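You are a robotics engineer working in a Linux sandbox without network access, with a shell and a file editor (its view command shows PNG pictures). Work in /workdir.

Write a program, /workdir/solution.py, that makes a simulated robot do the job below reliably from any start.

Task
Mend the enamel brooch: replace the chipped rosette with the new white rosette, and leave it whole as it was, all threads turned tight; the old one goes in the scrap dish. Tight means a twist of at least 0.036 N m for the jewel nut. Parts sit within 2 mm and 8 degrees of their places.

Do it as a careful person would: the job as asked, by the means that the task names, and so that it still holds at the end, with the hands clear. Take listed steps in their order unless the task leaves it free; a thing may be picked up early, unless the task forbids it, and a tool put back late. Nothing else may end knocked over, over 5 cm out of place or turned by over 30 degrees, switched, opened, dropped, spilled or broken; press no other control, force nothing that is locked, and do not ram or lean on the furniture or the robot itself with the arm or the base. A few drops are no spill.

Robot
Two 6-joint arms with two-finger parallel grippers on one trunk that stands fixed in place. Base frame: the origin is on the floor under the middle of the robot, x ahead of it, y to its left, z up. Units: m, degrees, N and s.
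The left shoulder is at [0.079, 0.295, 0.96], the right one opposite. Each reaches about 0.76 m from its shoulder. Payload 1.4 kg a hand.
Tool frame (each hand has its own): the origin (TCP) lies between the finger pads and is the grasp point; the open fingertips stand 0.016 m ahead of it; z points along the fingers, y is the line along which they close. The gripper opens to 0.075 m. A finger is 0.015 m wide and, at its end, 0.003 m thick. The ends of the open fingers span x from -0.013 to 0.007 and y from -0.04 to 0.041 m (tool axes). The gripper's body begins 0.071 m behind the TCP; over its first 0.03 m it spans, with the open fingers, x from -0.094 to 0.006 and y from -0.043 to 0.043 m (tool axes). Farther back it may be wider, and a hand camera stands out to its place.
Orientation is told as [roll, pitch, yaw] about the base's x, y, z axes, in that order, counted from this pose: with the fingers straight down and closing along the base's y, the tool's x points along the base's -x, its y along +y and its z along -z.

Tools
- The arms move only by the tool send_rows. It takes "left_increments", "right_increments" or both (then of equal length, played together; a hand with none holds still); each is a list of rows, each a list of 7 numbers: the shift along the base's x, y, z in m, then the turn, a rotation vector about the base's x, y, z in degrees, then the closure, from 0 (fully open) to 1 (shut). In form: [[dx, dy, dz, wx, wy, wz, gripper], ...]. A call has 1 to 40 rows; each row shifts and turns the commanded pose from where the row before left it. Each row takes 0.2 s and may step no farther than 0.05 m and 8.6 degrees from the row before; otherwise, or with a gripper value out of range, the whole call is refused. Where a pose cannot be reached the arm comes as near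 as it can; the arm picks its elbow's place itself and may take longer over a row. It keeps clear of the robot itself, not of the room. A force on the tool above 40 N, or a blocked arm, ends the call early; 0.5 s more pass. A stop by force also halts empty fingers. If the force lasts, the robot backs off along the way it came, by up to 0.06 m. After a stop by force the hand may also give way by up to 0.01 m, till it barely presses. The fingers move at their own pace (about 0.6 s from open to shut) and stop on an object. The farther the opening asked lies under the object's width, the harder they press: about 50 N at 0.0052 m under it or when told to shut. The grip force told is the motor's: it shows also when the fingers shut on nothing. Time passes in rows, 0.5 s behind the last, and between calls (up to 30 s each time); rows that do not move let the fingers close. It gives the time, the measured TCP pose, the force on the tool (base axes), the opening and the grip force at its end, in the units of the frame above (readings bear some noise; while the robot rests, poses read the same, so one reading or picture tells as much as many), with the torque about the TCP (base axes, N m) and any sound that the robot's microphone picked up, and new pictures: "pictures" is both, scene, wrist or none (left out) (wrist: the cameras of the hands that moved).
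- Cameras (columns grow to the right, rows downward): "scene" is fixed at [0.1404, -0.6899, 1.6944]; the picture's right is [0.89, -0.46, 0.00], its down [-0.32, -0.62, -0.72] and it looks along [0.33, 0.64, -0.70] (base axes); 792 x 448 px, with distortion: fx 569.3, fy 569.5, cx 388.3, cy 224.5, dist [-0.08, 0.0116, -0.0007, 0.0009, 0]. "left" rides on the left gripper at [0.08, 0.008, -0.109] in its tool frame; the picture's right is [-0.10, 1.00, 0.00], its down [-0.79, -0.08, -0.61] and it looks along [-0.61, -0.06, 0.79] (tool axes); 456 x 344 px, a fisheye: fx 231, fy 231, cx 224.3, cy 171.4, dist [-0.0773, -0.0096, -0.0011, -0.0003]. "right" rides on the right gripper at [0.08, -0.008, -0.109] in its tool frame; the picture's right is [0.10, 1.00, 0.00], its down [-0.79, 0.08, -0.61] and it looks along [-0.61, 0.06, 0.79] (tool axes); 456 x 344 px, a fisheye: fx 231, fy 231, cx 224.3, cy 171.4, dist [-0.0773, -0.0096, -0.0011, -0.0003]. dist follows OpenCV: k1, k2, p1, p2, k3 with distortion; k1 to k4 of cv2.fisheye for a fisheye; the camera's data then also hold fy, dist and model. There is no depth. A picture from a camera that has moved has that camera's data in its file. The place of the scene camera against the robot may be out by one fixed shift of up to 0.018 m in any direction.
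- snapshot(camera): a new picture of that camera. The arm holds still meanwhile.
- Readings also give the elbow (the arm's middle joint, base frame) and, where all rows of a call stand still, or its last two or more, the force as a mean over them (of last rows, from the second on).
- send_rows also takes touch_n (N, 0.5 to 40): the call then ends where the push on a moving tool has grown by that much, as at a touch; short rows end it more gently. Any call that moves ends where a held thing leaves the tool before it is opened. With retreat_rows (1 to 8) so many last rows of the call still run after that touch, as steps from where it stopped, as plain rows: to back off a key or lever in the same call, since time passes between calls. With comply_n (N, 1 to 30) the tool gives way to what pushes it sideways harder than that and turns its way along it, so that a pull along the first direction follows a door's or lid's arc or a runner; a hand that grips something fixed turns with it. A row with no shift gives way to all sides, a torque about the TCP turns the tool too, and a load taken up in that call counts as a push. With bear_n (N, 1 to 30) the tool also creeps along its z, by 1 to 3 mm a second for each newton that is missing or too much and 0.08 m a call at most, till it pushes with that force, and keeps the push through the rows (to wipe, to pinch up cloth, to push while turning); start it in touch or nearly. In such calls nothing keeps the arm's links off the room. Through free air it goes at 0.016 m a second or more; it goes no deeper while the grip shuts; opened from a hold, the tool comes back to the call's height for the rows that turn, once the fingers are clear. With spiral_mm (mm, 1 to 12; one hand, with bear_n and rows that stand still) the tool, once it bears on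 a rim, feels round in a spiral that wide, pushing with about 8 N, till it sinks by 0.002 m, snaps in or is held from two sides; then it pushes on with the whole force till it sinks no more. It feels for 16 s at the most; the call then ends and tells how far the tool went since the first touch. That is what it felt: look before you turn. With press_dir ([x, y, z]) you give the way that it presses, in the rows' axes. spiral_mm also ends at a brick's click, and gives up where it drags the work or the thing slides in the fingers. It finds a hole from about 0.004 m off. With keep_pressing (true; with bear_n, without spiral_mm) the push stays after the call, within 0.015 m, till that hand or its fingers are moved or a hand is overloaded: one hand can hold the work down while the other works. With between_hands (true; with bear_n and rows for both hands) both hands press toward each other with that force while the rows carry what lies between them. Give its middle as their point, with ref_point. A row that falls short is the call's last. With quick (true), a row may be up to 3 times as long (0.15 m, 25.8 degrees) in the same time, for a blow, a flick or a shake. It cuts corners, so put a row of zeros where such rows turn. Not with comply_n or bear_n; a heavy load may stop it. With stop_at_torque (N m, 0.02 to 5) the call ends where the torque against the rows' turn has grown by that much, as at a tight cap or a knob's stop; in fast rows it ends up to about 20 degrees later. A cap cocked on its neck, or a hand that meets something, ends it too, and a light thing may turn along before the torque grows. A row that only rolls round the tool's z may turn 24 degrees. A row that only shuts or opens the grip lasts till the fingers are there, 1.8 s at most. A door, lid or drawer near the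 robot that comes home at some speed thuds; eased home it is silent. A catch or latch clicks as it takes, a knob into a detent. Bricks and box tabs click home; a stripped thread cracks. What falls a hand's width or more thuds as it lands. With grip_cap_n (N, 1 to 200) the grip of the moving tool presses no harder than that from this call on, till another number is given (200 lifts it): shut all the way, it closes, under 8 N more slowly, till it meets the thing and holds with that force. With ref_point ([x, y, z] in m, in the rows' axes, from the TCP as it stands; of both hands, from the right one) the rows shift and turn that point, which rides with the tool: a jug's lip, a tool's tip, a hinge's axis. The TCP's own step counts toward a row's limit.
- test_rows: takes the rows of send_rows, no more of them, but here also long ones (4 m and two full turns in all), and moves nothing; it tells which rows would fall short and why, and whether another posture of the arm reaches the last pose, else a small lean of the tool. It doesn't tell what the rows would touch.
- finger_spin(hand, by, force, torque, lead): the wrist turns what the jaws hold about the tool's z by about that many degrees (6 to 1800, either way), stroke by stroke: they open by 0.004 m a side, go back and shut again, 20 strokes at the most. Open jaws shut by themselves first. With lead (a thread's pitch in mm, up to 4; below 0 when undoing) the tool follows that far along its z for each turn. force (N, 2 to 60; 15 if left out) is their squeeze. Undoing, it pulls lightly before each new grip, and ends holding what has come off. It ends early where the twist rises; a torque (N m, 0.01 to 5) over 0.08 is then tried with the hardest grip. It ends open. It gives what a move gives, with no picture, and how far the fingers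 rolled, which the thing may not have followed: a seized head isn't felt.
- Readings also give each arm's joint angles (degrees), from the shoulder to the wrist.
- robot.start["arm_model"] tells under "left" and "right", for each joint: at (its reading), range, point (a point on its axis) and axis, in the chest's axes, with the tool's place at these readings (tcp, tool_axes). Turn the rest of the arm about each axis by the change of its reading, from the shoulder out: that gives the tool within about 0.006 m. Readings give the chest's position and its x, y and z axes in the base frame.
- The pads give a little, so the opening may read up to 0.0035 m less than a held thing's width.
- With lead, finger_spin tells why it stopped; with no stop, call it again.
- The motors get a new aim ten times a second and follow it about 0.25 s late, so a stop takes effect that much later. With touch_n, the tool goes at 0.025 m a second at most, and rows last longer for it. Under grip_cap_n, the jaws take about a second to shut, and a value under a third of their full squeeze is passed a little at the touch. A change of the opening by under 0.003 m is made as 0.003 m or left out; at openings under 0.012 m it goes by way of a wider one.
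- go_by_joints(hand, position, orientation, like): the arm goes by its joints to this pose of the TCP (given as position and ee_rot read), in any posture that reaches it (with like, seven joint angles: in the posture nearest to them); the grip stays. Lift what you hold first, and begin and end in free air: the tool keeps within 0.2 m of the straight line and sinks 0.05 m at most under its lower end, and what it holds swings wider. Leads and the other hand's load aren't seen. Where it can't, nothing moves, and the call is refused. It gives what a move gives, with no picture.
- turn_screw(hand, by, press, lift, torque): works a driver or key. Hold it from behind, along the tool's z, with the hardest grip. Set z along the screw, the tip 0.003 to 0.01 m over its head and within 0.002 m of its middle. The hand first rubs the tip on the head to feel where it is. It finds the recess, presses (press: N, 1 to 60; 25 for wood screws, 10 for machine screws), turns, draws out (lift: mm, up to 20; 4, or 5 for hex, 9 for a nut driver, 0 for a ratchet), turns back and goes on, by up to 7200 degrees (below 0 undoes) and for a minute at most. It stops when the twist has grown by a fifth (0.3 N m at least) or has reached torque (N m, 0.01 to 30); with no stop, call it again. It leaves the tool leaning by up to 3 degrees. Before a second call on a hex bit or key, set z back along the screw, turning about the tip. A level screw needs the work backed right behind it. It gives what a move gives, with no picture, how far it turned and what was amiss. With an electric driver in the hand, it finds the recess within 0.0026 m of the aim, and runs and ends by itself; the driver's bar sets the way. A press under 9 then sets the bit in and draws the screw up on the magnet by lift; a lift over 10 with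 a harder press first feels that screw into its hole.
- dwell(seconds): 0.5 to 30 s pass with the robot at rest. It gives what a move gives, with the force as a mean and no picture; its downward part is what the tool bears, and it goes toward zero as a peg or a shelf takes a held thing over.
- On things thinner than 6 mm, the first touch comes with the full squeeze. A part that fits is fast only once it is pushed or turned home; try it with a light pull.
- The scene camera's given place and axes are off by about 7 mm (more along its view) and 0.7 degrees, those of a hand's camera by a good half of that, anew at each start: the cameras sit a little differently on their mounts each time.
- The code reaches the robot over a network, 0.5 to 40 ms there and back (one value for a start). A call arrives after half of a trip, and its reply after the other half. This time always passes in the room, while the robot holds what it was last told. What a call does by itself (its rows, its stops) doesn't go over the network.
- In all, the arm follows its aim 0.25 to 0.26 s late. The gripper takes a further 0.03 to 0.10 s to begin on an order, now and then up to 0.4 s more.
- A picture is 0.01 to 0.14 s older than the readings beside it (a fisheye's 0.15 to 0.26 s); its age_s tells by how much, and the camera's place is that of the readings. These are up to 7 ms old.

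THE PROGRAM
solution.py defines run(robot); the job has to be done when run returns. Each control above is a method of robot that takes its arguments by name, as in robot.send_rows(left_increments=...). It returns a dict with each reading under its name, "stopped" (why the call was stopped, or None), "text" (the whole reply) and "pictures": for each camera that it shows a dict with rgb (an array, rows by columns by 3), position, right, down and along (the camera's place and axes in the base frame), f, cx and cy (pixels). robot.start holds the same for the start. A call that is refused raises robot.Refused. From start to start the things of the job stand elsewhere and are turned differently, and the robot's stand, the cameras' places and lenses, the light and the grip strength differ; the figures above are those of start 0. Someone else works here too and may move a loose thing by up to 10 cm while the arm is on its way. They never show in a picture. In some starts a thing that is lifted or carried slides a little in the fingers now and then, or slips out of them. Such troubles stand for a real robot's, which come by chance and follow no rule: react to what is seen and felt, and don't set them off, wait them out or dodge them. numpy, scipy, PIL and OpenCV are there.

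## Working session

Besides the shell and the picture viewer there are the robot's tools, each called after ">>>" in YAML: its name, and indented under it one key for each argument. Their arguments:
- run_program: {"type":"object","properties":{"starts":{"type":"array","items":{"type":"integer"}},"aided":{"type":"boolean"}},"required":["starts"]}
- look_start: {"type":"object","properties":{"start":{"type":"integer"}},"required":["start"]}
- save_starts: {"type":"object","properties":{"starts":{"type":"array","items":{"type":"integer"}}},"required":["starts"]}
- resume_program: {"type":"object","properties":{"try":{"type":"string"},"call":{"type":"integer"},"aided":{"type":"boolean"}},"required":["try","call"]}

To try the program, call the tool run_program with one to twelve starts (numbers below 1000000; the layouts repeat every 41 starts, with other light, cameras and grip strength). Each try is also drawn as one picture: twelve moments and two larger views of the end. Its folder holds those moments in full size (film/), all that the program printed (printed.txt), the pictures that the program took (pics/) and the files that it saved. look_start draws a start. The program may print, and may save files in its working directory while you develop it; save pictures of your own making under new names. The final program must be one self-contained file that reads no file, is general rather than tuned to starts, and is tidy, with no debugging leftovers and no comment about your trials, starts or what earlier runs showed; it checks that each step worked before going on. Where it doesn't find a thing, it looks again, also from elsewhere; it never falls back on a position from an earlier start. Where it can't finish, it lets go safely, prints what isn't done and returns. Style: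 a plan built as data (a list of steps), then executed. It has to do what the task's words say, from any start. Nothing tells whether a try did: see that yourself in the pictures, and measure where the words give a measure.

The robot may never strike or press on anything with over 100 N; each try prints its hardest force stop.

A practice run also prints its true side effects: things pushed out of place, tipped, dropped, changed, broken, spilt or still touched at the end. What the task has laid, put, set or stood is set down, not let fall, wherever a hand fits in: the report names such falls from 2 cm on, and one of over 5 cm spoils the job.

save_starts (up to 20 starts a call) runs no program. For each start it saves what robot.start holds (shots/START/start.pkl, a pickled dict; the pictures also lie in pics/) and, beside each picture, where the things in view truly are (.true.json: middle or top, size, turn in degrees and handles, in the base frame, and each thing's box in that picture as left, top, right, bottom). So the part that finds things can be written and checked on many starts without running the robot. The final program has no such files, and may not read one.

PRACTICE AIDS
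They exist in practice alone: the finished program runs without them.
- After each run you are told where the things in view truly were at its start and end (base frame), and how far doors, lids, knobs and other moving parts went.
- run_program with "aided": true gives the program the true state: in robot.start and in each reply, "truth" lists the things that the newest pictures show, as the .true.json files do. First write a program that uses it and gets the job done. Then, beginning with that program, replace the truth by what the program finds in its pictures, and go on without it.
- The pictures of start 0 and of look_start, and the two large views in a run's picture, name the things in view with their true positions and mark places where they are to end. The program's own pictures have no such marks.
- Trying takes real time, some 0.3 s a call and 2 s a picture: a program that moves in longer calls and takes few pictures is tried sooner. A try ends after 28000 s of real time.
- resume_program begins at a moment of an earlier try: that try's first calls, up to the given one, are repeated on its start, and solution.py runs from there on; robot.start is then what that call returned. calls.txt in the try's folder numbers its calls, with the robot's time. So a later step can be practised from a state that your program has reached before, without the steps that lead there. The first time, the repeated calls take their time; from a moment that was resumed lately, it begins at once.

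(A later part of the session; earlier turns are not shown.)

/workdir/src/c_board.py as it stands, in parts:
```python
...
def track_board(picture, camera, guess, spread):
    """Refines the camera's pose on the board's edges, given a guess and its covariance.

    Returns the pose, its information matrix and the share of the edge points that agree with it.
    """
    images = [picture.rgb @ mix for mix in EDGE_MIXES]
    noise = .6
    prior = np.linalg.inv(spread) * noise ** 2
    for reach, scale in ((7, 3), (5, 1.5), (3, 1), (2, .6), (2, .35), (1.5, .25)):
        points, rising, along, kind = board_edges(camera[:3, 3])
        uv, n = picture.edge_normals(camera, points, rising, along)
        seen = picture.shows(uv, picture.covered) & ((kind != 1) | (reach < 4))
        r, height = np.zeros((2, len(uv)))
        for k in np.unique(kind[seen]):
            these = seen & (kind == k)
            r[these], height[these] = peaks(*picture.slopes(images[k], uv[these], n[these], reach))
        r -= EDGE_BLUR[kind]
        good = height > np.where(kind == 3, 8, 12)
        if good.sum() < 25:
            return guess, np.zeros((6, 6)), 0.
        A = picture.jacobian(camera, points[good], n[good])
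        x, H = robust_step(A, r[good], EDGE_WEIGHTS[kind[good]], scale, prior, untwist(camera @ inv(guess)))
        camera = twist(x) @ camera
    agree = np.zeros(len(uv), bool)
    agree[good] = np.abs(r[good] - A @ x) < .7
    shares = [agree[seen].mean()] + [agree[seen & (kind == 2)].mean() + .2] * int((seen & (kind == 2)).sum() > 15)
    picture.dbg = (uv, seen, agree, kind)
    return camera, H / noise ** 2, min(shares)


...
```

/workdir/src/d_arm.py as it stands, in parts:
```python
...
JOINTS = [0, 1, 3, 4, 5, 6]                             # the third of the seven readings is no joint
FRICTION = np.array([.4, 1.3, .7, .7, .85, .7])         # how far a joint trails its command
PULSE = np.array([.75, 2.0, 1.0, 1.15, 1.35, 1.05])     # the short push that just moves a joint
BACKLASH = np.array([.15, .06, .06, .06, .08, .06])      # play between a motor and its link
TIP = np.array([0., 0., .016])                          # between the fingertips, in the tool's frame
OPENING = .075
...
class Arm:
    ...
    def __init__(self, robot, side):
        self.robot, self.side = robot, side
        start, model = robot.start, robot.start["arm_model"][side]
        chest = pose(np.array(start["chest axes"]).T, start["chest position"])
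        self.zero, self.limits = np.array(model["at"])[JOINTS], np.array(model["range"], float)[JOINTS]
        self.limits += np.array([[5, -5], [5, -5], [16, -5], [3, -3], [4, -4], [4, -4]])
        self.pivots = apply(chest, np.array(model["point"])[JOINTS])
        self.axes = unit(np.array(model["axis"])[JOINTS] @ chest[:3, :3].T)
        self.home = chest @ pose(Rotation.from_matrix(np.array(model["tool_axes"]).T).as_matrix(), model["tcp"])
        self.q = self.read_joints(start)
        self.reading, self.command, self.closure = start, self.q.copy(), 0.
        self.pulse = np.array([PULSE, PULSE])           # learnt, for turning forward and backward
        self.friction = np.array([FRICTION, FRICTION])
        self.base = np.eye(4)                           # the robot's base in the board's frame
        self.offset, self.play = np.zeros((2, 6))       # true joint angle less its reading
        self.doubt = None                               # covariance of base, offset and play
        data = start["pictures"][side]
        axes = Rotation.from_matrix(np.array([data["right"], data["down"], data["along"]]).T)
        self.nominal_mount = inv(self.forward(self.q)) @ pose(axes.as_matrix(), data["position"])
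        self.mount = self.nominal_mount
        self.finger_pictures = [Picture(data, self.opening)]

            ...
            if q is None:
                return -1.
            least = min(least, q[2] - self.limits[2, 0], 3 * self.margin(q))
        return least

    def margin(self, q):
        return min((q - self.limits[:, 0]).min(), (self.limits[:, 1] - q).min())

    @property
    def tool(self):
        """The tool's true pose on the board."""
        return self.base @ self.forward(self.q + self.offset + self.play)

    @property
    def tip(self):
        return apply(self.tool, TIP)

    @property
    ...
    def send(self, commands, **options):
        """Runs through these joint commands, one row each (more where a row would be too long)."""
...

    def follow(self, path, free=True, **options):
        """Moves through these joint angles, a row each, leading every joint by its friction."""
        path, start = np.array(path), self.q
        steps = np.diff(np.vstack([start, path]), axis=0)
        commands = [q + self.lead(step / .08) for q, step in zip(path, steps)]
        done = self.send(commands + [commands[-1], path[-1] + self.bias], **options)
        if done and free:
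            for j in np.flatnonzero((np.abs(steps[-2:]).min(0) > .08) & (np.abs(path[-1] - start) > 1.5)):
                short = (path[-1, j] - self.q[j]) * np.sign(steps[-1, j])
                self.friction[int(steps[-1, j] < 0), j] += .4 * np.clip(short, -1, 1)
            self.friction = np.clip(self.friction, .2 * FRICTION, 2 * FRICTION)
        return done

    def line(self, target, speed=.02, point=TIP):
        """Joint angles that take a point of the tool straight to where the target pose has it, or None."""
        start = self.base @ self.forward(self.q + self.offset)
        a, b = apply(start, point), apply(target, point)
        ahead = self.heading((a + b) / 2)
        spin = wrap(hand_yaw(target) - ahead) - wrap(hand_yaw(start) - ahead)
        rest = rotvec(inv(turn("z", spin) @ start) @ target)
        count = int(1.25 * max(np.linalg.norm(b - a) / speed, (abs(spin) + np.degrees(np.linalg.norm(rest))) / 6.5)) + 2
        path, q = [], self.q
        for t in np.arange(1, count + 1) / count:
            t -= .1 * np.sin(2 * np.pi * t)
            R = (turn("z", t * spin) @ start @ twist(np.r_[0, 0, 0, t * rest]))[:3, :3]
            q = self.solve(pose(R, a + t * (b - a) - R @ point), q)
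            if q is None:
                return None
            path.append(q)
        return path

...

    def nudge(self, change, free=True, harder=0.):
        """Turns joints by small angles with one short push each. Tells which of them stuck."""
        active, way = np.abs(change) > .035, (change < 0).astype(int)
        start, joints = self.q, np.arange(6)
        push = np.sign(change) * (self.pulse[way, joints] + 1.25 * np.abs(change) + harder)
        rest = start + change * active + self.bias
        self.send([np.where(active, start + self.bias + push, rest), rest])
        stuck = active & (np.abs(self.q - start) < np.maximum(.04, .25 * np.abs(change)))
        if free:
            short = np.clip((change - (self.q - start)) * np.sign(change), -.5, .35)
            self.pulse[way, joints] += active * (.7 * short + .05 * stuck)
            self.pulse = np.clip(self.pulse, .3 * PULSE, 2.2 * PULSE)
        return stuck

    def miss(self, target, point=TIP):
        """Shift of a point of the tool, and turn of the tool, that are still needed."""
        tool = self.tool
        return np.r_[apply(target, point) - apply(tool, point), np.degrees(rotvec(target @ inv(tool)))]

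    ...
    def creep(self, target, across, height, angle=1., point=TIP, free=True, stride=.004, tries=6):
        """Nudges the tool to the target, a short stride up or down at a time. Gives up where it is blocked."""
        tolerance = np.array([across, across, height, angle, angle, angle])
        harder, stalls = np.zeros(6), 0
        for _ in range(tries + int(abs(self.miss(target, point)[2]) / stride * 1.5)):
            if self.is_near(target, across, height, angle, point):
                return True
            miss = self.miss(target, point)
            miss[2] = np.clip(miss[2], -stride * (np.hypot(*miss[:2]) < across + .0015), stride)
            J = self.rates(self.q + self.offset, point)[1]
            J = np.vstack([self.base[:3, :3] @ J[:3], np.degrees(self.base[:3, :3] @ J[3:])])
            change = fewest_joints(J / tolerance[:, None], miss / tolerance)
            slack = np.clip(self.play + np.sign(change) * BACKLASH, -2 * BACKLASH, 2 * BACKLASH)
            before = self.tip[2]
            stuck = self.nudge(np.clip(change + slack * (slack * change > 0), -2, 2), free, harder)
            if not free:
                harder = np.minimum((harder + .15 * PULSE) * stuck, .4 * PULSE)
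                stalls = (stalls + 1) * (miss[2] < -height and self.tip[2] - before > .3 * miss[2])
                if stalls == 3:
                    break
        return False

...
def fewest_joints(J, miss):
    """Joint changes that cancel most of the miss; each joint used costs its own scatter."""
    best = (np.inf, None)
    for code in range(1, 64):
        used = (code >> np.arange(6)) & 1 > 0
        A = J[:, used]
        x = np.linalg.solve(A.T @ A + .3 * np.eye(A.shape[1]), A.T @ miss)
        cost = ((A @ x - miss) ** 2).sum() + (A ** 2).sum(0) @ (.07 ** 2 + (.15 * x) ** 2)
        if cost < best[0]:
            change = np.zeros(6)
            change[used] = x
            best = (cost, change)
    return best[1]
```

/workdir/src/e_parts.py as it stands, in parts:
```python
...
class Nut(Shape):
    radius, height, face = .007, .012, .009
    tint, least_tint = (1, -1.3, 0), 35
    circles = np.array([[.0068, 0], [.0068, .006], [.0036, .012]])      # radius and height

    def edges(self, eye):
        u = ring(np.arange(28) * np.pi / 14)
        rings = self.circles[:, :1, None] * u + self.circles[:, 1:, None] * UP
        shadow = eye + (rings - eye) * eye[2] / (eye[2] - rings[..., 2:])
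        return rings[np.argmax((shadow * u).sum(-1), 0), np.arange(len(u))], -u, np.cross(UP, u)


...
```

```bash
cd /workdir; cp -r src src_ctx3; python3 - <<'E'
import re
p='src/d_arm.py'; s=open(p).read()
def rep(a,b,cnt=1):
    global s
    assert s.count(a)>=1,a
    s=s.replace(a,b)
rep('''FRICTION = np.array([.4, 1.3, .7, .7, .85, .7])         # how far a joint trails its command
PULSE = np.array([.75, 2.0, 1.0, 1.15, 1.35, 1.05])     # the short push that just moves a joint
BACKLASH = np.array([.15, .06, .06, .06, .08, .06])      # play between a motor and its link
''','''FRICTION = np.array([.45, 1.45, .8, .85, .85, .75])     # how far a joint trails its command
PULSE = np.array([.75, 2.3, 1.3, 1.15, 1.45, 1.15])     # the short push that just moves a joint
SCATTER = np.array([.07, .16, .25, .14, .06, .07])      # how far such a push may miss
BACKLASH = np.array([.15, .06, .06, .06, .08, .06])     # play between a motor and its link
''')
rep('''        self.pulse = np.array([PULSE, PULSE])           # learnt, for turning forward and backward
        self.friction = np.array([FRICTION, FRICTION])
''','''        self.pulse, self.friction = PULSE, FRICTION     # both are learnt as the arm moves
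        self.bias = np.zeros(6)                         # command less angle at which a joint is at rest
''')
i=s.index('    @property\n    def bias'); j=s.index('    def line(')
s=s[:i]+'''    def follow(self, path, free=True, **options):
        """Moves through these joint angles, a row each, leading every joint by its friction."""
        path, start = np.array(path), self.q
        steps = np.diff(np.vstack([start, path]), axis=0)
        commands = list(path + self.bias + np.clip(steps / .08, -1, 1) * self.friction)
        done = self.send(commands + [commands[-1], path[-1] + self.bias], **options)
        if done and free:
            lag, most = path[-1] - self.q, self.friction + .6
            self.command -= lag - np.clip(lag, -most, most)
            way = np.sign(steps[-1]) * (np.abs(steps[-2:]).min(0) > .08) * (np.abs(path[-1] - start) > 1.5)
            short = .2 * np.clip(lag * way, -1, 1)
            self.friction = np.clip(self.friction + short, .4 * FRICTION, 2 * FRICTION)
            self.bias = np.clip(self.bias + short * way, -1.5, 1.5)
        return done

'''+s[j:]
i=s.index('    def nudge('); j=s.index('    def miss(')
s=s[:i]+'''    def nudge(self, change, free=True, harder=0.):
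        """Turns joints by small angles with one short push each. Tells which of them stuck."""
        way, start = np.sign(change), self.q
        self.send([start + self.bias + way * (self.pulse + harder) + 1.25 * change, start + self.bias + change])
        moved = self.q - start
        stuck = (way != 0) & (np.abs(moved) < np.maximum(.04, .25 * np.abs(change)))
        if free:
            short = .35 * np.clip((change - moved) * way, -.5, .35) + .03 * stuck
            strayed = moved * (way == 0) * (np.abs(moved) > .2)
            self.pulse = np.clip(self.pulse + short, .4 * PULSE, 2 * PULSE)
            self.bias = np.clip(self.bias + short * way - .5 * strayed, -1.5, 1.5)
        return stuck

'''+s[j:]
rep('''            change = fewest_joints(J / tolerance[:, None], miss / tolerance)
''','''            change = fewest_joints(J / tolerance[:, None], miss / tolerance)
            change *= np.abs(change) > .02
''')
rep('''        cost = ((A @ x - miss) ** 2).sum() + (A ** 2).sum(0) @ (.07 ** 2 + (.15 * x) ** 2)
''','''        left = np.abs(A @ x - miss)
        cost = (left ** 2 + 20 * np.maximum(left - .7, 0) ** 2).sum()
        cost += (A ** 2).sum(0) @ (SCATTER[used] ** 2 + (.15 * x) ** 2)
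''')
open(p,'w').write(s)
p='src/e_parts.py'; s=open(p).read()
rep('''    radius, height, face = .007, .012, .009
    tint, least_tint = (1, -1.3, 0), 35
    circles = np.array([[.0068, 0], [.0068, .006], [.0036, .012]])      # radius and height
''','''    """The nut, told by its red jewel."""

    radius, height, face = .007, .0125, .009
    mix, tint, least_tint = (1, -1.8, .6), (1, -1.3, 0), 35
    circles = np.array([[.0059, .0077], [.0034, .0125]])        # radius and height
''')
open(p,'w').write(s)
p='src/c_board.py'; s=open(p).read()
rep('''    shares = [agree[seen].mean()] + [agree[seen & (kind == 2)].mean() + .2] * int((seen & (kind == 2)).sum() > 15)
    picture.dbg = (uv, seen, agree, kind)
    return camera, H / noise ** 2, min(shares)
''','''    on_pegs = agree[seen & (kind == 2)]
    return camera, H / noise ** 2, min(agree[seen].mean(), on_pegs.mean() + .2 if len(on_pegs) > 15 else 1)
''')
open(p,'w').write(s)
E
grep -n "forward(self.command)\|self.command" src/d_arm.py; grep -n "TEXT\|STOPPED" runs/0*/printed.txt | cut -c1-230 | head -40
```

```text
34:        self.reading, self.command, self.closure = start, self.q.copy(), 0.
218:        rows, last = [], self.forward(self.command)
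229:                self.command = self.q.copy()
231:        self.command = np.array(commands[-1], float)
242:            self.command -= lag - np.clip(lag, -most, most)
324:            self.send([self.command] * 2)
328:        self.send([self.command] * 4, grip_cap_n=squeeze)
```

```bash
cd /workdir; grep -c "look True" runs/022_start2/printed.txt; grep "look False" runs/022_start2/printed.txt; grep "look True" runs/022_start2/printed.txt | awk '{print $4}' | sort | head -12 | tr '\n' ' '; sed -n 140,260p runs/022_start2/printed.txt | grep -v "fit back" | cut -c1-200
```

```text
147
0.92 0.92 0.93 0.93 0.93 0.93 0.93 0.93 0.93 0.93 0.93 0.93 164 look True 0.95 tip [ 4.84  0.59 52.84] tilt 10.0 yaw -125.2 open 35.5 jump [0.21 3.71 0.43] 
164      miss [-4.51 -0.66 -1.25 -0.14 -0.15 -0.58] 
167 look True 0.93 tip [-0.37 -0.71 51.24] tilt 10.3 yaw -125.8 open 35.5 jump [-0.73 -0.67  0.49] 
167      miss [ 0.49  0.39  0.35 -0.27 -0.85  0.09] 
169 look True 0.92 tip [-0.34 -0.76 51.24] tilt 10.3 yaw -125.8 open 12.5 jump [ 0.04 -0.05 -0.  ] 
169      fit jewel nut [-0.66 -0.65 47.27] yaw -0.0 tilt 0.0 share 0.85 
170 TURN 180.0 gone 179.5 tip [ 3.27 -1.06 51.32] F [ 0.2 -0.8  0.1] T [ 0.03 -0.02 -0.02] open 12.5 grip 16.7 cmd-q [-0.04 -0.07  0.07  0.38 -0.17  0.29] None 
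172 look True 1.00 tip [ 0.89 -0.55 56.03] tilt 10.9 yaw 53.9 open 12.5 jump [ 0.8   2.96 -0.54] 
172      fit jewel nut [ 1.06 -0.67 52.02] yaw 179.7 tilt 0.7 share 0.79 in hand [ 0.75 -0.12  3.93] 
172      fit pink rosette [ 1.87  0.73 30.35] yaw 34.0 tilt 0.7 share 0.97 
172 pull 4.68 [ 1.02  0.33 -2.25] 
      jewel [ 0 -1 58] y-11 t1 | yellow [ 0 -1 41] y-87 t0 | pink [ 0 -1 35] y-87 t0 | chipped [ 0 -1 30] y-87 t0 | new [-40  95  11] y-80 t0 | brooch [-11  -1  32] y-89 t0 | brooch [0 0 7] y-90 t0
173 ===== lay_aside jewel nut 
      jewel [-3  0 71] y-11 t1 | yellow [ 0 -1 41] y-87 t0 | pink [ 0 -1 35] y-87 t0 | chipped [ 0 -1 30] y-87 t0 | new [-40  95  11] y-80 t0 | brooch [-11  -1  32] y-89 t0 | brooch [0 0 7] y-90 t0
175 look True 0.99 tip [-59.79 -57.56  70.29] tilt 10.6 yaw 53.7 open 12.5 jump [ 0.39 -0.05  0.21] 
175      fit jewel nut [-59.54 -57.15  66.3 ] yaw 179.5 tilt 0.3 share 1.00 in hand [0.26 0.09 4.01] 
177 look True 1.00 tip [-61.17 -56.75  20.25] tilt 10.6 yaw 53.8 open 12.5 jump [0.02 1.23 0.29] 
177      fit jewel nut [-60.7  -56.57  16.25] yaw 179.6 tilt 0.4 share 1.00 in hand [ 0.32 -0.23  4.01] 
177      miss [  0.7   -3.43 -10.25  -0.38   0.07   0.06] 
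solution.py:318: RuntimeWarning: Mean of empty slice.
  shares = [agree[seen].mean()] + [agree[seen & (kind == 2)].mean() + .2] * int((seen & (kind == 2)).sum() > 15)
numpy/_core/_methods.py:144: RuntimeWarning: invalid value encountered in scalar divide
  ret = ret.dtype.type(ret / rcount)
182 look True 1.00 tip [-60.91 -59.3   10.26] tilt 10.1 yaw 53.8 open 12.5 jump [-0.76  0.18 -0.04] 
182      fit jewel nut [-60.68 -59.15   6.26] yaw 179.6 tilt 0.2 share 1.00 in hand [ 0.45 -0.04  3.98] 
182      miss [ 0.68 -0.85 -0.26  0.05 -0.18  0.06] 
186 look True 1.00 tip [-60.38 -59.58   3.88] tilt 10.3 yaw 53.8 open 12.5 jump [-0.28 -0.34 -0.59] 
186      fit jewel nut [-59.87 -59.37  -0.12] yaw 179.5 tilt 0.4 share 1.00 in hand [ 0.24 -0.2   4.02] 
189 look True 0.97 tip [-60.26 -58.43  69.18] tilt 10.5 yaw 53.7 open 24.5 jump [-0.66 -1.04  0.16] 
189      fit jewel nut [-59.82 -57.81  -0.  ] yaw 179.5 tilt 0.0 share 0.82 
189 ===== lay_aside yellow rosette 
      jewel [-61 -59   6] y-12 t0 | yellow [ 0 -1 41] y-87 t0 | pink [ 0 -1 35] y-87 t0 | chipped [ 0 -1 30] y-87 t0 | new [-40  95  11] y-80 t0 | brooch [-11  -1  32] y-89 t0 | brooch [0 0 7] y-90 t0
189 take yellow rosette -29.29 0 
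192 look True 1.00 tip [ 1.09 -3.   74.7 ] tilt 0.7 yaw -29.2 open 45.4 jump [-3.2  -0.61 -0.64] 
194 look True 1.00 tip [-1.8  -0.79 57.69] tilt 0.4 yaw -29.2 open 45.4 jump [-0.42 -0.36  0.43] 
194      fit yellow rosette [-0.54 -0.59 38.19] yaw 33.5 tilt 0.1 share 0.94 
194      miss [ 1.26  0.2  -2.69  0.08 -0.37  2.71] 
197 look True 1.00 tip [ 0.39 -1.36 56.57] tilt 0.2 yaw -26.7 open 45.4 jump [-0.3   0.11  0.1 ] 
197      fit yellow rosette [-0.47 -0.58 38.19] yaw 33.3 tilt 0.1 share 0.98 
197      miss [-0.86  0.77 -1.57  0.18  0.02  0.01] 
202 look True 1.00 tip [-0.76 -0.43 42.46] tilt 0.7 yaw -26.7 open 45.4 jump [-0.03  0.24 -0.04] 
202      fit yellow rosette [-0.34 -0.43 38.19] yaw 33.7 tilt 0.1 share 0.93 
202      miss [ 0.42 -0.   -1.06 -0.32 -0.66  0.37] 
207 look True 1.00 tip [-0.5  -0.57 42.21] tilt 0.5 yaw -26.4 open 45.4 jump [-0.46 -0.04 -1.2 ] 
207      fit yellow rosette [-0.38 -0.29 38.19] yaw 33.2 tilt 0.1 share 0.87 
207      miss [ 0.12  0.28 -0.81 -0.21 -0.46 -0.43] 
211 look True 1.00 tip [-0.15 -0.3  41.52] tilt 0.4 yaw -27.0 open 45.4 jump [-0.37 -0.03 -0.54] 
211      fit yellow rosette [-0.38 -0.46 38.19] yaw 34.1 tilt 0.1 share 0.91 
211      miss [-0.23 -0.16 -0.12 -0.17 -0.38  1.11] 
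213 look True 1.00 tip [-0.17 -0.26 41.52] tilt 0.4 yaw -27.0 open 26.2 jump [ 0.09 -0.04  0.  ] 
213      fit yellow rosette [-0.55 -0.43 38.2 ] yaw 33.2 tilt 0.1 share 0.89 
218 look True 1.00 tip [ 0.69  0.18 49.88] tilt 0.4 yaw -26.0 open 26.2 jump [-0.14  0.7  -0.61] 
218      fit yellow rosette [ 0.25  0.25 46.56] yaw 34.5 tilt 0.7 share 0.71 in hand [ 0.43 -0.15  3.32] 
218 slide [ 0.25  0.25 46.56] 
      jewel [-61 -59   6] y-12 t0 | yellow [ 1 -1 49] y-86 t1 | pink [ 0 -1 35] y-88 t0 | chipped [ 1 -1 30] y-88 t0 | new [-40  95  11] y-80 t0 | brooch [-11  -1  32] y-90 t0 | brooch [0 0 7] y-90 t0
223 look True 0.99 tip [ 0.38 -1.01 56.38] tilt 0.1 yaw -26.3 open 26.2 jump [-0.05 -0.31  0.3 ] 
223      fit yellow rosette [-0.16 -1.15 53.07] yaw 34.5 tilt 0.6 share 0.71 in hand [ 0.41 -0.37  3.31] 
223 slide [-0.16 -1.15 53.07] 
      jewel [-61 -59   6] y-12 t0 | yellow [ 1 -2 56] y-86 t0 | pink [ 0 -1 35] y-88 t0 | chipped [ 1 -1 30] y-88 t0 | new [-40  95  11] y-80 t0 | brooch [-11  -1  32] y-90 t0 | brooch [0 0 7] y-90 t0
226 look True 1.00 tip [-77.46  32.77  68.64] tilt 1.3 yaw -26.1 open 26.2 jump [ 3.95 -1.11  1.26] 
226      fit yellow rosette [-77.78  32.7   65.33] yaw 34.1 tilt 0.8 share 0.93 in hand [ 0.18 -0.22  3.31] 
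228 look True 1.00 tip [-75.74  31.2   18.12] tilt 0.9 yaw -26.3 open 26.2 jump [1.48 0.02 0.43] 
228      fit yellow rosette [-76.08  31.23  14.81] yaw 34.0 tilt 0.4 share 0.89 in hand [ 0.27 -0.13  3.31] 
228      miss [ 1.08 -1.24 -8.81 -0.33 -0.17  0.45] 
233 look True 1.00 tip [-73.87  29.72  11.48] tilt 0.6 yaw -25.8 open 26.2 jump [ 0.05  0.54 -0.97] 
233      fit yellow rosette [-74.24  29.64   8.18] yaw 34.2 tilt 0.2 share 0.93 in hand [ 0.27 -0.24  3.31] 
233      miss [-0.76  0.36 -2.17 -0.09  0.21  0.25] 
235 look True 1.00 tip [-74.61  29.99  10.3 ] tilt 0.7 yaw -25.5 open 26.2 jump [0.04 0.14 0.13] 
235      fit yellow rosette [-74.99  29.99   7.  ] yaw 34.6 tilt 0.4 share 0.96 in hand [ 0.31 -0.18  3.31] 
235      miss [-0.01  0.01 -0.99 -0.32  0.13 -0.15] 
242 look True 1.00 tip [-74.6   30.57   3.58] tilt 0.3 yaw -25.5 open 26.2 jump [0.67 1.02 0.03] 
242      fit yellow rosette [-74.81  30.33   0.27] yaw 35.5 tilt 0.4 share 0.96 in hand [ 0.07 -0.29  3.31] 
245 look True 0.99 tip [-75.77  32.    72.16] tilt 0.5 yaw -25.4 open 38.2 jump [-0.95  0.64 -0.08] 
245      fit yellow rosette [-74.19  30.15  -0.01] yaw 34.9 tilt 0.0 share 1.00 
245 ===== lay_aside pink rosette 
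      jewel [-61 -59   6] y-12 t0 | yellow [-74  30   3] y-85 t0 | pink [ 0 -1 35] y-88 t0 | chipped [ 1 -1 30] y-88 t0 | new [-40  95  11] y-80 t0 | brooch [-11  -1  32] y-90 t0 | brooch [0 0 7] y-90
245 take pink rosette -30.1 0 
248 look True 1.00 tip [-1.6  -4.1  72.82] tilt 0.3 yaw -30.6 open 59.4 jump [-1.45 -0.56  0.01] 
250 look True 1.00 tip [-1.74 -3.68 52.42] tilt 0.2 yaw -30.6 open 59.4 jump [0.04 0.13 0.28] 
250      fit pink rosette [ 0.48 -1.04 32.57] yaw 32.0 tilt 0.1 share 0.98 
250      miss [ 2.22  2.64 -3.02  0.12 -0.19  2.54] 
253 look True 1.00 tip [ 0.83 -0.7  49.63] tilt 0.3 yaw -28.1 open 59.4 jump [-0.72  0.76 -0.21] 
253      fit pink rosette [ 0.39 -1.02 32.56] yaw 31.9 tilt 0.0 share 0.94 
253      miss [-0.43 -0.32 -0.23 -0.15 -0.22 -0.05] 
258 look True 1.00 tip [-0.12 -1.2  37.01] tilt 0.8 yaw -28.3 open 59.4 jump [ 0.13 -0.37  0.2 ] 
258      fit pink rosette [ 0.52 -1.12 32.57] yaw 32.1 tilt 0.1 share 0.94 
258      miss [ 0.64  0.08 -1.21 -0.15 -0.82  0.38] 
262 look True 1.00 tip [ 0.56 -1.   35.39] tilt 0.6 yaw -28.2 open 59.4 jump [-0.02  0.42  0.1 ] 
262      fit pink rosette [ 0.49 -1.23 32.56] yaw 32.0 tilt 0.1 share 0.94 
262      miss [-0.06 -0.23  0.41 -0.25 -0.55  0.2 ] 
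264 look True 1.00 tip [ 0.56 -0.83 35.33] tilt 0.7 yaw -28.2 open 39.0 jump [-0.1  -0.17  0.02] 
```

```bash
cd /workdir && cat build.sh && wc -l src/*.py && cat src/a_base.py src/b_pic.py src/c_board.py
```

```text
#!/bin/bash
cd /workdir; cat src/[a-y]_*.py "$@" src/z_dev.py > solution.py; cat src/[a-y]_*.py > lib.py; python3 -m py_compile solution.py
   78 src/a_base.py
  171 src/b_pic.py
  131 src/c_board.py
  352 src/d_arm.py
  160 src/e_parts.py
  611 src/f_job.py
   68 src/z_dev.py
 1571 total
"""Mend the enamel brooch: swap the chipped rosette for the new one and screw the jewel nut tight.

The arm's readings are too coarse for a 3 mm post, so all places are given in the frame of the
brooch board (origin on the mat under the post, x away from the robot, z up), and the hand camera
measures the hand against that board. Lengths are in metres, angles in degrees.
"""
import cv2
import numpy as np
from scipy.spatial.transform import Rotation


class Trouble(Exception):
    """A step could not be done."""


# ---------------------------------------------------------------- rigid motions

UP = np.array([0., 0., 1.])
FINGERS_DOWN = np.diag([-1., 1., -1.])


def pose(R=np.eye(3), p=(0, 0, 0)):
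    T = np.eye(4)
    T[:3, :3], T[:3, 3] = R, p
    return T


def inv(T):
    return pose(T[:3, :3].T, -T[:3, :3].T @ T[:3, 3])


def apply(T, points):
    return np.asarray(points) @ T[:3, :3].T + T[:3, 3]


def shift(x=0., y=0., z=0.):
    return pose(p=(x, y, z))


def turn(axis, degrees):
    return pose(Rotation.from_euler(axis, degrees, degrees=True).as_matrix())


def rotvec(R):
    return Rotation.from_matrix(R[:3, :3]).as_rotvec()


def twist(d):
    """The small motion [shift, rotation vector in radians] as a pose."""
    return pose(Rotation.from_rotvec(d[3:]).as_matrix(), d[:3])


def untwist(T):
    return np.r_[T[:3, 3], rotvec(T)]


def wrap(angle, period=360.):
    return (angle + period / 2) % period - period / 2


def yaw_of(T):
    return np.degrees(np.arctan2(T[1, 0] - T[0, 1], T[0, 0] + T[1, 1]))


def tilt_of(T):
    return np.degrees(np.arccos(np.clip(T[2, 2], -1, 1)))


def unit(v):
    return v / (np.linalg.norm(v, axis=-1, keepdims=True) + 1e-12)


def ring(angles):
    """Level unit vectors at these angles (radians)."""
    angles = np.asarray(angles, float)
    return np.stack([np.cos(angles), np.sin(angles), 0 * angles], -1)


# ---------------------------------------------------------------- pictures

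class Picture:
    """A picture of a fisheye hand camera. `camera` is its pose in the board's frame, once known."""

    def __init__(self, data, opening):
        self.rgb = data["rgb"].astype(np.float32)
        self.focal = np.array([data["f"], data.get("fy", data["f"])])
        self.middle = np.array([data["cx"], data["cy"]])
        self.dist = np.asarray(data["dist"], float)
        self.opening = opening
        self.camera = None
        self.hidden = np.zeros(self.rgb.shape[:2], bool)      # by the hand
        self.covered = self.hidden                            # the board, by the things on it

    def _bend(self, t):
        k, t2 = self.dist, t * t
        return 1 + t2 * (k[0] + t2 * (k[1] + t2 * (k[2] + t2 * k[3])))

    def project(self, camera, points):
        c = apply(inv(camera), points)
        r = np.hypot(c[..., 0], c[..., 1]) + 1e-12
        t = np.arctan2(r, c[..., 2])
        bent = np.where(t < 1.5, t * self._bend(t), 9.)
        return c[..., :2] * (bent / r)[..., None] * self.focal + self.middle

    def rays(self, pixels):
        m = (np.asarray(pixels, float) - self.middle) / self.focal
        d = np.hypot(m[..., 0], m[..., 1]) + 1e-12
        t = d
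        for _ in range(12):
            t = np.minimum(d / self._bend(t), 1.5)
        return np.concatenate([m * (np.sin(t) / d)[..., None], np.cos(t)[..., None]], -1)

    def on_plane(self, camera, rays, z=0.):
        d = rays @ camera[:3, :3].T
        return camera[:2, 3] + d[..., :2] * ((camera[2, 3] - z) / np.maximum(-d[..., 2], 1e-3))[..., None]

    def sample(self, image, pixels, how=cv2.INTER_CUBIC):
        pixels = np.asarray(pixels, np.float32)
        return cv2.remap(image, pixels[..., 0], pixels[..., 1], how)

    def shows(self, pixels, covered=False):
        size = np.array(self.hidden.shape[::-1])
        ij = np.clip(np.round(pixels).astype(int), 0, size - 1)
        return ~(self.hidden | covered)[ij[..., 1], ij[..., 0]]

    def outline(self, camera, points):
        """Mask of the pixels that the convex body with these corners covers."""
        t = np.linspace(0, 1, 4)[:, None, None, None]
        points = (points[None, :, None] * t + points[None, None, :] * (1 - t)).reshape(-1, 3)
        mask = np.zeros(self.hidden.shape, np.uint8)
        hull = cv2.convexHull(np.round(self.project(camera, points)).astype(np.int32))
        return cv2.fillConvexPoly(mask, hull, 1) > 0

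    def hide_hand(self, mount, margin):
        """Marks the gripper and the dark rim of the lens as showing nothing of the scene."""
        v, u = np.indices(self.hidden.shape)
        mask = np.hypot(u - self.middle[0], v - self.middle[1]) > .98 * self.focal[0]
        mask |= v > self.project(mount, np.array([.008, 0, -.062]))[1]
        for side in (1, -1):
            for body in FINGER_BODIES:
                mask |= self.outline(mount, (body + [0, self.opening / 2, 0]) * [1, side, 1])
        self.hidden = grow(mask, margin)
        self.hidden[:4] = self.hidden[-4:] = self.hidden[:, :4] = self.hidden[:, -4:] = True

    def edge_normals(self, camera, points, outward, along):
        """Where these edge points lie in the picture, and the picture's direction across each edge."""
        uv = self.project(camera, points)
        n = unit((self.project(camera, points + 1e-4 * along) - uv)[:, ::-1] * [1, -1])
        side = ((self.project(camera, points + 1e-4 * outward) - uv) * n).sum(1)
        return uv, n * np.where(side < 0, -1, 1)[:, None]

    def slopes(self, image, uv, n, reach):
        """The image's rise across each edge, at half-pixel steps up to `reach` pixels to either side."""
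        s = np.arange(-reach - 1.5, reach + 1.51, .5)
        across, along = n[:, None] * s[None, :, None], n[:, ::-1] * [1, -1]
        profile = sum(self.sample(image, (uv + k * along)[:, None] + across) for k in (-.8, 0, .8)) / 3
        return s[2:-2], profile[:, 4:] - profile[:, :-4]

    def jacobian(self, camera, points, n):
        """How far the points move along n (pixels) when the camera is moved by a small twist."""
        uv = self.project(camera, points)
        g = np.stack([((self.project(camera, points + 1e-6 * e) - uv) * n).sum(1) for e in np.eye(3)], 1) / 1e-6
        return -np.hstack([g, np.cross(points, g)])

    def balance(self, grey_points):
        """Takes out the colour cast and evens the brightness, by points that are known to be grey."""
        pixels = self.project(self.camera, grey_points)
        pixels = pixels[self.shows(pixels, self.covered)]
        if len(pixels) > 10:
            grey = np.median(self.sample(self.rgb, pixels[None])[0], 0)
            self.rgb = self.rgb * (np.sqrt(100 * grey.mean()) / grey).astype(np.float32)

    def warmth(self):
        """Near 0 for what is grey or white, over 0.2 for wood and gold."""
        soft = cv2.GaussianBlur(self.rgb, (0, 0), .8)
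        return (soft[..., 0] - soft[..., 2]) / (soft[..., 0] + soft[..., 2] + 10)


def grow(mask, pixels):
    kernel = cv2.getStructuringElement(cv2.MORPH_ELLIPSE, (2 * pixels + 1,) * 2)
    return cv2.dilate(mask.astype(np.uint8), kernel) > 0


def peaks(steps, slopes):
    """Place and height of the steepest rise in each row; the height is 0 where there is no peak."""
    rows, k = np.arange(len(slopes)), np.argmax(slopes[:, 1:-1], 1) + 1
    a, b, c = slopes[rows, k - 1], slopes[rows, k], slopes[rows, k + 1]
    place = steps[k] + .25 * np.clip((a - c) / np.minimum(a - 2 * b + c, -1e-6), -2, 2)
    return place, np.where((b >= a) & (b >= c), b, 0)


def robust_step(A, r, weights, scale, prior, pull):
    """Solves A x = r without heeding outliers, against the prior (x + pull)' prior (x + pull)."""
    x = np.zeros(A.shape[1])
    for _ in range(6):
        w = weights / (1 + ((r - A @ x) / scale) ** 2)
        H = A.T @ (A * w[:, None])
        x = np.linalg.solve(H + prior, A.T @ (w * r) - prior @ pull)
    return x, H


# ---------------------------------------------------------------- the camera's place on the hand

# One finger in the tool's frame, with y counted from its gripping face.
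FINGER_BODIES = [
    np.array([[.0065, 0, .0154], [.0065, .003, .0154], [-.006, 0, .0154], [.0055, .0078, -.010],
              [.0055, 0, -.010], [-.027, 0, -.010]]),
    np.array([[.0055, .0078, -.010], [.0055, 0, -.010], [-.027, 0, -.010], [.0055, .034, -.072],
              [.0055, 0, -.072], [-.09, 0, -.072]])]


def finger_edges(opening):
    """Points on the outline of both fingers, with the outward and the lengthwise direction."""
    z, t = np.linspace(.0124, -.0306, 22), np.linspace(0, 1, 16)
    back = np.c_[0 * z + .0055, np.interp(z, [-.0306, -.0102, .0124], [.01607, .0076, .00358]), z]
    face = np.c_[-.0065 - .03 * t, np.interp(t, [0, .35, 1], [-.0002, -.0003, .0008]), .0139 - .036 * t]
    points = np.vstack([back, face, [.0064, .0013, .0154]]) + [0, opening / 2, 0]
    outward = np.repeat([[0, 1., 0], [0, -1, 0], [1, 0, 0]], [22, 16, 1], 0)
    along = np.repeat([[0, .3, -1], [-.6, 0, -.72], [0, 1, 0]], [22, 16, 1], 0)
    return [np.vstack([a, a * [1, -1, 1]]) for a in (points, outward, along)]


def calibrate_mount(pictures, nominal):
    """The camera's pose in the tool's frame, from the outline of the fingers, and its uncertainty."""
    def contrast(picture, mount, reach):
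        points, outward, along = finger_edges(picture.opening)
        uv, n = picture.edge_normals(mount, points, outward, along)
        steps, slopes = picture.slopes(picture.rgb, uv, n, reach)
        return picture.jacobian(mount, points, n), steps, np.linalg.norm(slopes, axis=2)

    line = np.arange(-.013, .0131, .001)
    shifts = np.stack(np.meshgrid(line, line, line), -1).reshape(-1, 3)
    score = -.5 * (shifts ** 2).sum(1) / .0035 ** 2
    for picture in pictures:
        A, steps, slopes = contrast(picture, nominal, 22)
        edge = np.tanh(slopes / 25) - np.tanh(np.roll(slopes, 6, 1) / 25)
        k = np.clip(np.round((shifts @ A[:, :3].T - steps[0]) * 2).astype(int), 0, len(steps) - 1)
        score += edge[np.arange(len(A)), k].sum(1)
    mount = shift(*shifts[np.argmax(score)]) @ nominal
    prior = np.diag([1 / .0035 ** 2] * 3 + [1 / .005 ** 2] * 3) * .5 ** 2
    for reach, scale in ((4, 1.5), (3, .8), (2, .5), (2, .3), (2, .3)):
        found = [contrast(picture, mount, reach) for picture in pictures]
        r, height = np.hstack([peaks(steps, slopes) for _, steps, slopes in found])
        weights = (height > 9) * height ** 2 / (height ** 2 + 25 ** 2)
        x, H = robust_step(np.vstack([f[0] for f in found]), r, weights, scale, prior, untwist(mount @ inv(nominal)))
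        mount = twist(x) @ mount
    return mount, .5 * np.sqrt(np.trace(np.linalg.inv(H + prior)[:3, :3]))


# ---------------------------------------------------------------- the board

MAT = np.array([.104, .244])            # half sizes of the grey mat
BOARD = np.array([.1093, .2497])        # half sizes of the wooden board under it
PEGS = np.array([[-.04, .17], [.05, .095], [.05, .17], [-.04, .095]])
PEG_RADIUS, PEG_HEIGHT = .012, .008
BLOCK, BLOCK_HEIGHT = .024, .024        # half size and height of the block that holds the brooch
MAT_POINTS = np.array([[x, y, 0] for x in np.linspace(-.09, .09, 7) for y in np.linspace(-.22, .22, 15)])
BENCH_HEIGHTS = (.76, .72, .80, .68, .84)

# Colour mixes in which the edges of the mat, the board, a peg and the block are clean steps.
EDGE_MIXES = np.array([[1, 0, -.55], [0, -1, 0], [1, 0, -1], [1, 0, -1]], np.float32)
EDGE_WEIGHTS = np.array([1, 1, 2, 1.5])
EDGE_BLUR = np.array([-.45, .3, .2, .1])    # pixels by which blur shifts these edges


def board_edges(eye):
    """Points on the board's edges as seen from `eye`: place, rising side, direction and kind."""
    found = []

    def line(a, b, rising, kind, count):
        t = (np.arange(count)[:, None] + .5) / count
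        a, b = np.array(a, float), np.array(b, float)
        found.append((a + t * (b - a), np.tile(rising, (count, 1)), np.tile(unit(b - a), (count, 1)), [kind] * count))

    for s in (1, -1):
        for (x, y), z, kind in ((MAT, 0, 0), (BOARD, -.0013, 1)):
            if s * eye[0] < x:
                line((s * x, -y, z), (s * x, y, z), (s, 0, 0), kind, 80)
            if s * eye[1] < y:
                line((-x, s * y, z), (x, s * y, z), (0, s, 0), kind, 34)
        if s * eye[0] > .06:
            line((s * BLOCK, -.022, 0), (s * BLOCK, .022, 0), (-s, 0, 0), 3, 20)
        if s * eye[1] > .06:
            line((-.022, s * BLOCK, 0), (.022, s * BLOCK, 0), (0, -s, 0), 3, 20)
    for peg in PEGS:
        away = np.arctan2(peg[1] - eye[1], peg[0] - eye[0])
        for angles, z in ((np.linspace(-1.4, 1.4, 16), PEG_HEIGHT), (np.pi + np.linspace(-1.3, 1.3, 6), 0)):
            u = ring(away + angles)
            found.append((np.r_[peg, z] + PEG_RADIUS * u, -u, np.cross(UP, u), [2] * len(u)))
    return [np.concatenate(column) for column in zip(*found)]


def track_board(picture, camera, guess, spread):
    """Refines the camera's pose on the board's edges, given a guess and its covariance.

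    Returns the pose, its information matrix and the share of the edge points that agree with it.
    """
    images = [picture.rgb @ mix for mix in EDGE_MIXES]
    noise = .6
    prior = np.linalg.inv(spread) * noise ** 2
    for reach, scale in ((7, 3), (5, 1.5), (3, 1), (2, .6), (2, .35), (1.5, .25)):
        points, rising, along, kind = board_edges(camera[:3, 3])
        uv, n = picture.edge_normals(camera, points, rising, along)
        seen = picture.shows(uv, picture.covered) & ((kind != 1) | (reach < 4))
        r, height = np.zeros((2, len(uv)))
        for k in np.unique(kind[seen]):
            these = seen & (kind == k)
            r[these], height[these] = peaks(*picture.slopes(images[k], uv[these], n[these], reach))
        r -= EDGE_BLUR[kind]
        good = height > np.where(kind == 3, 8, 12)
        if good.sum() < 25:
            return guess, np.zeros((6, 6)), 0.
        A = picture.jacobian(camera, points[good], n[good])
        x, H = robust_step(A, r[good], EDGE_WEIGHTS[kind[good]], scale, prior, untwist(camera @ inv(guess)))
        camera = twist(x) @ camera
    agree = np.zeros(len(uv), bool)
    agree[good] = np.abs(r[good] - A @ x) < .7
    on_pegs = agree[seen & (kind == 2)]
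    return camera, H / noise ** 2, min(agree[seen].mean(), on_pegs.mean() + .2 if len(on_pegs) > 15 else 1)


def pull_to_mat(picture, guess, start):
    """Draws a rough camera pose (`start` metres off) onto the mat's border and the pegs."""
    warmth = cv2.GaussianBlur(np.clip(picture.warmth(), 0, .28), (0, 0), .7)
    border = (warmth < .14) & grow(warmth >= .14, 1) & ~picture.hidden
    uv = np.argwhere(border)[:, ::-1].astype(float)
    n = unit(np.stack([cv2.Sobel(warmth, cv2.CV_32F, *d)[border] for d in ((1, 0), (0, 1))], 1))
    rays, beside = picture.rays(uv), picture.rays(uv + n)
    sides, half = np.array([[-1., 0], [1, 0], [0, -1], [0, 1]]), np.repeat(MAT, 2)
    at_eye = np.eye(6)
    at_eye[:3, 3:] = -np.cross(np.eye(3), guess[:3, 3]).T
    prior = at_eye.T @ np.diag([1 / .02 ** 2] * 3 + [1 / .08 ** 2] * 3) @ at_eye
    camera = guess
    for tolerance in np.geomspace(start, .002, 10):
        at = picture.on_plane(camera, rays)
        step = picture.on_plane(camera, beside) - at
        facing, k = unit(step), np.argmax(step @ sides.T, 1)
        rising = sides[k]
        off = (at * rising).sum(1) - half[k]
        good = ((facing * rising).sum(1) > .9) & (np.abs(off) < 2 * tolerance)
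        good &= (np.abs(at) < MAT + 2 * tolerance).all(1) & (np.linalg.norm(step, axis=1) < .008)
        points = np.c_[at - off[:, None] * rising, 0 * off]
        radial = picture.on_plane(camera, rays, PEG_HEIGHT / 2)[:, None] - PEGS[:3]
        miss = np.linalg.norm(radial + unit(facing)[:, None] * PEG_RADIUS, axis=2)
        j = np.argmin(miss, 1)
        on_peg = (miss.min(1) < 2 * tolerance + .003) & ~good
        points[on_peg] = np.c_[PEGS[j] - facing * PEG_RADIUS, 0 * off + PEG_HEIGHT / 2][on_peg]
        rising = np.where(on_peg[:, None], facing, rising)
        off = np.where(on_peg, np.maximum(miss.min(1) - .002, 0), off)
        good |= on_peg
        if good.sum() < 30:
            break
        rising = np.c_[rising, 0 * off][good]
        q, across = picture.edge_normals(camera, points[good], rising, np.cross(UP, rising))
        A, w = picture.jacobian(camera, points[good], across), 1 / (1 + (off[good] / tolerance) ** 2) ** 2
        r = ((uv[good] - q) * across).sum(1)
        x, _ = robust_step(A, r, w, 1e3, prior * (tolerance / .001) ** 2, untwist(camera @ inv(guess)))
        camera = twist(x) @ camera
    return camera


def board_guesses(picture, camera):
    """Likely poses of the board in the frame in which the camera's pose is given, the best first."""
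    cell, band = .006, .024
    grey = np.where(picture.warmth() < .14, 1., -1.).astype(np.float32) * ~picture.hidden
    x, y = np.meshgrid(np.arange(-.1, 1.1, cell), np.arange(-.8, .8, cell), indexing="ij")
    u = np.stack(np.meshgrid(*[np.arange(-50, 51) * cell] * 2, indexing="ij"), -1)
    found = []
    for height in BENCH_HEIGHTS:
        top = picture.sample(grey, picture.project(camera, np.stack([x, y, 0 * x + height], -1)), cv2.INTER_LINEAR)
        for yaw in range(-90, 90, 5):
            outside = (np.abs(u @ turn("z", yaw)[:2, :2]) - MAT).max(-1)
            template = np.select([outside < -band, outside < 0, outside < band], [.3, 1, -1.3], 0).astype(np.float32)
            score = cv2.filter2D(top, -1, template, borderType=cv2.BORDER_CONSTANT)
            best = np.unravel_index(np.argmax(score), score.shape)
            found.append((score[best] * (1 - abs(height - BENCH_HEIGHTS[0])), x[best], y[best], height, yaw))
    found.sort(reverse=True)
    return [shift(*f[1:4]) @ turn("z", f[4] + flip) for f in found[:6] for flip in (0, 180)]
```

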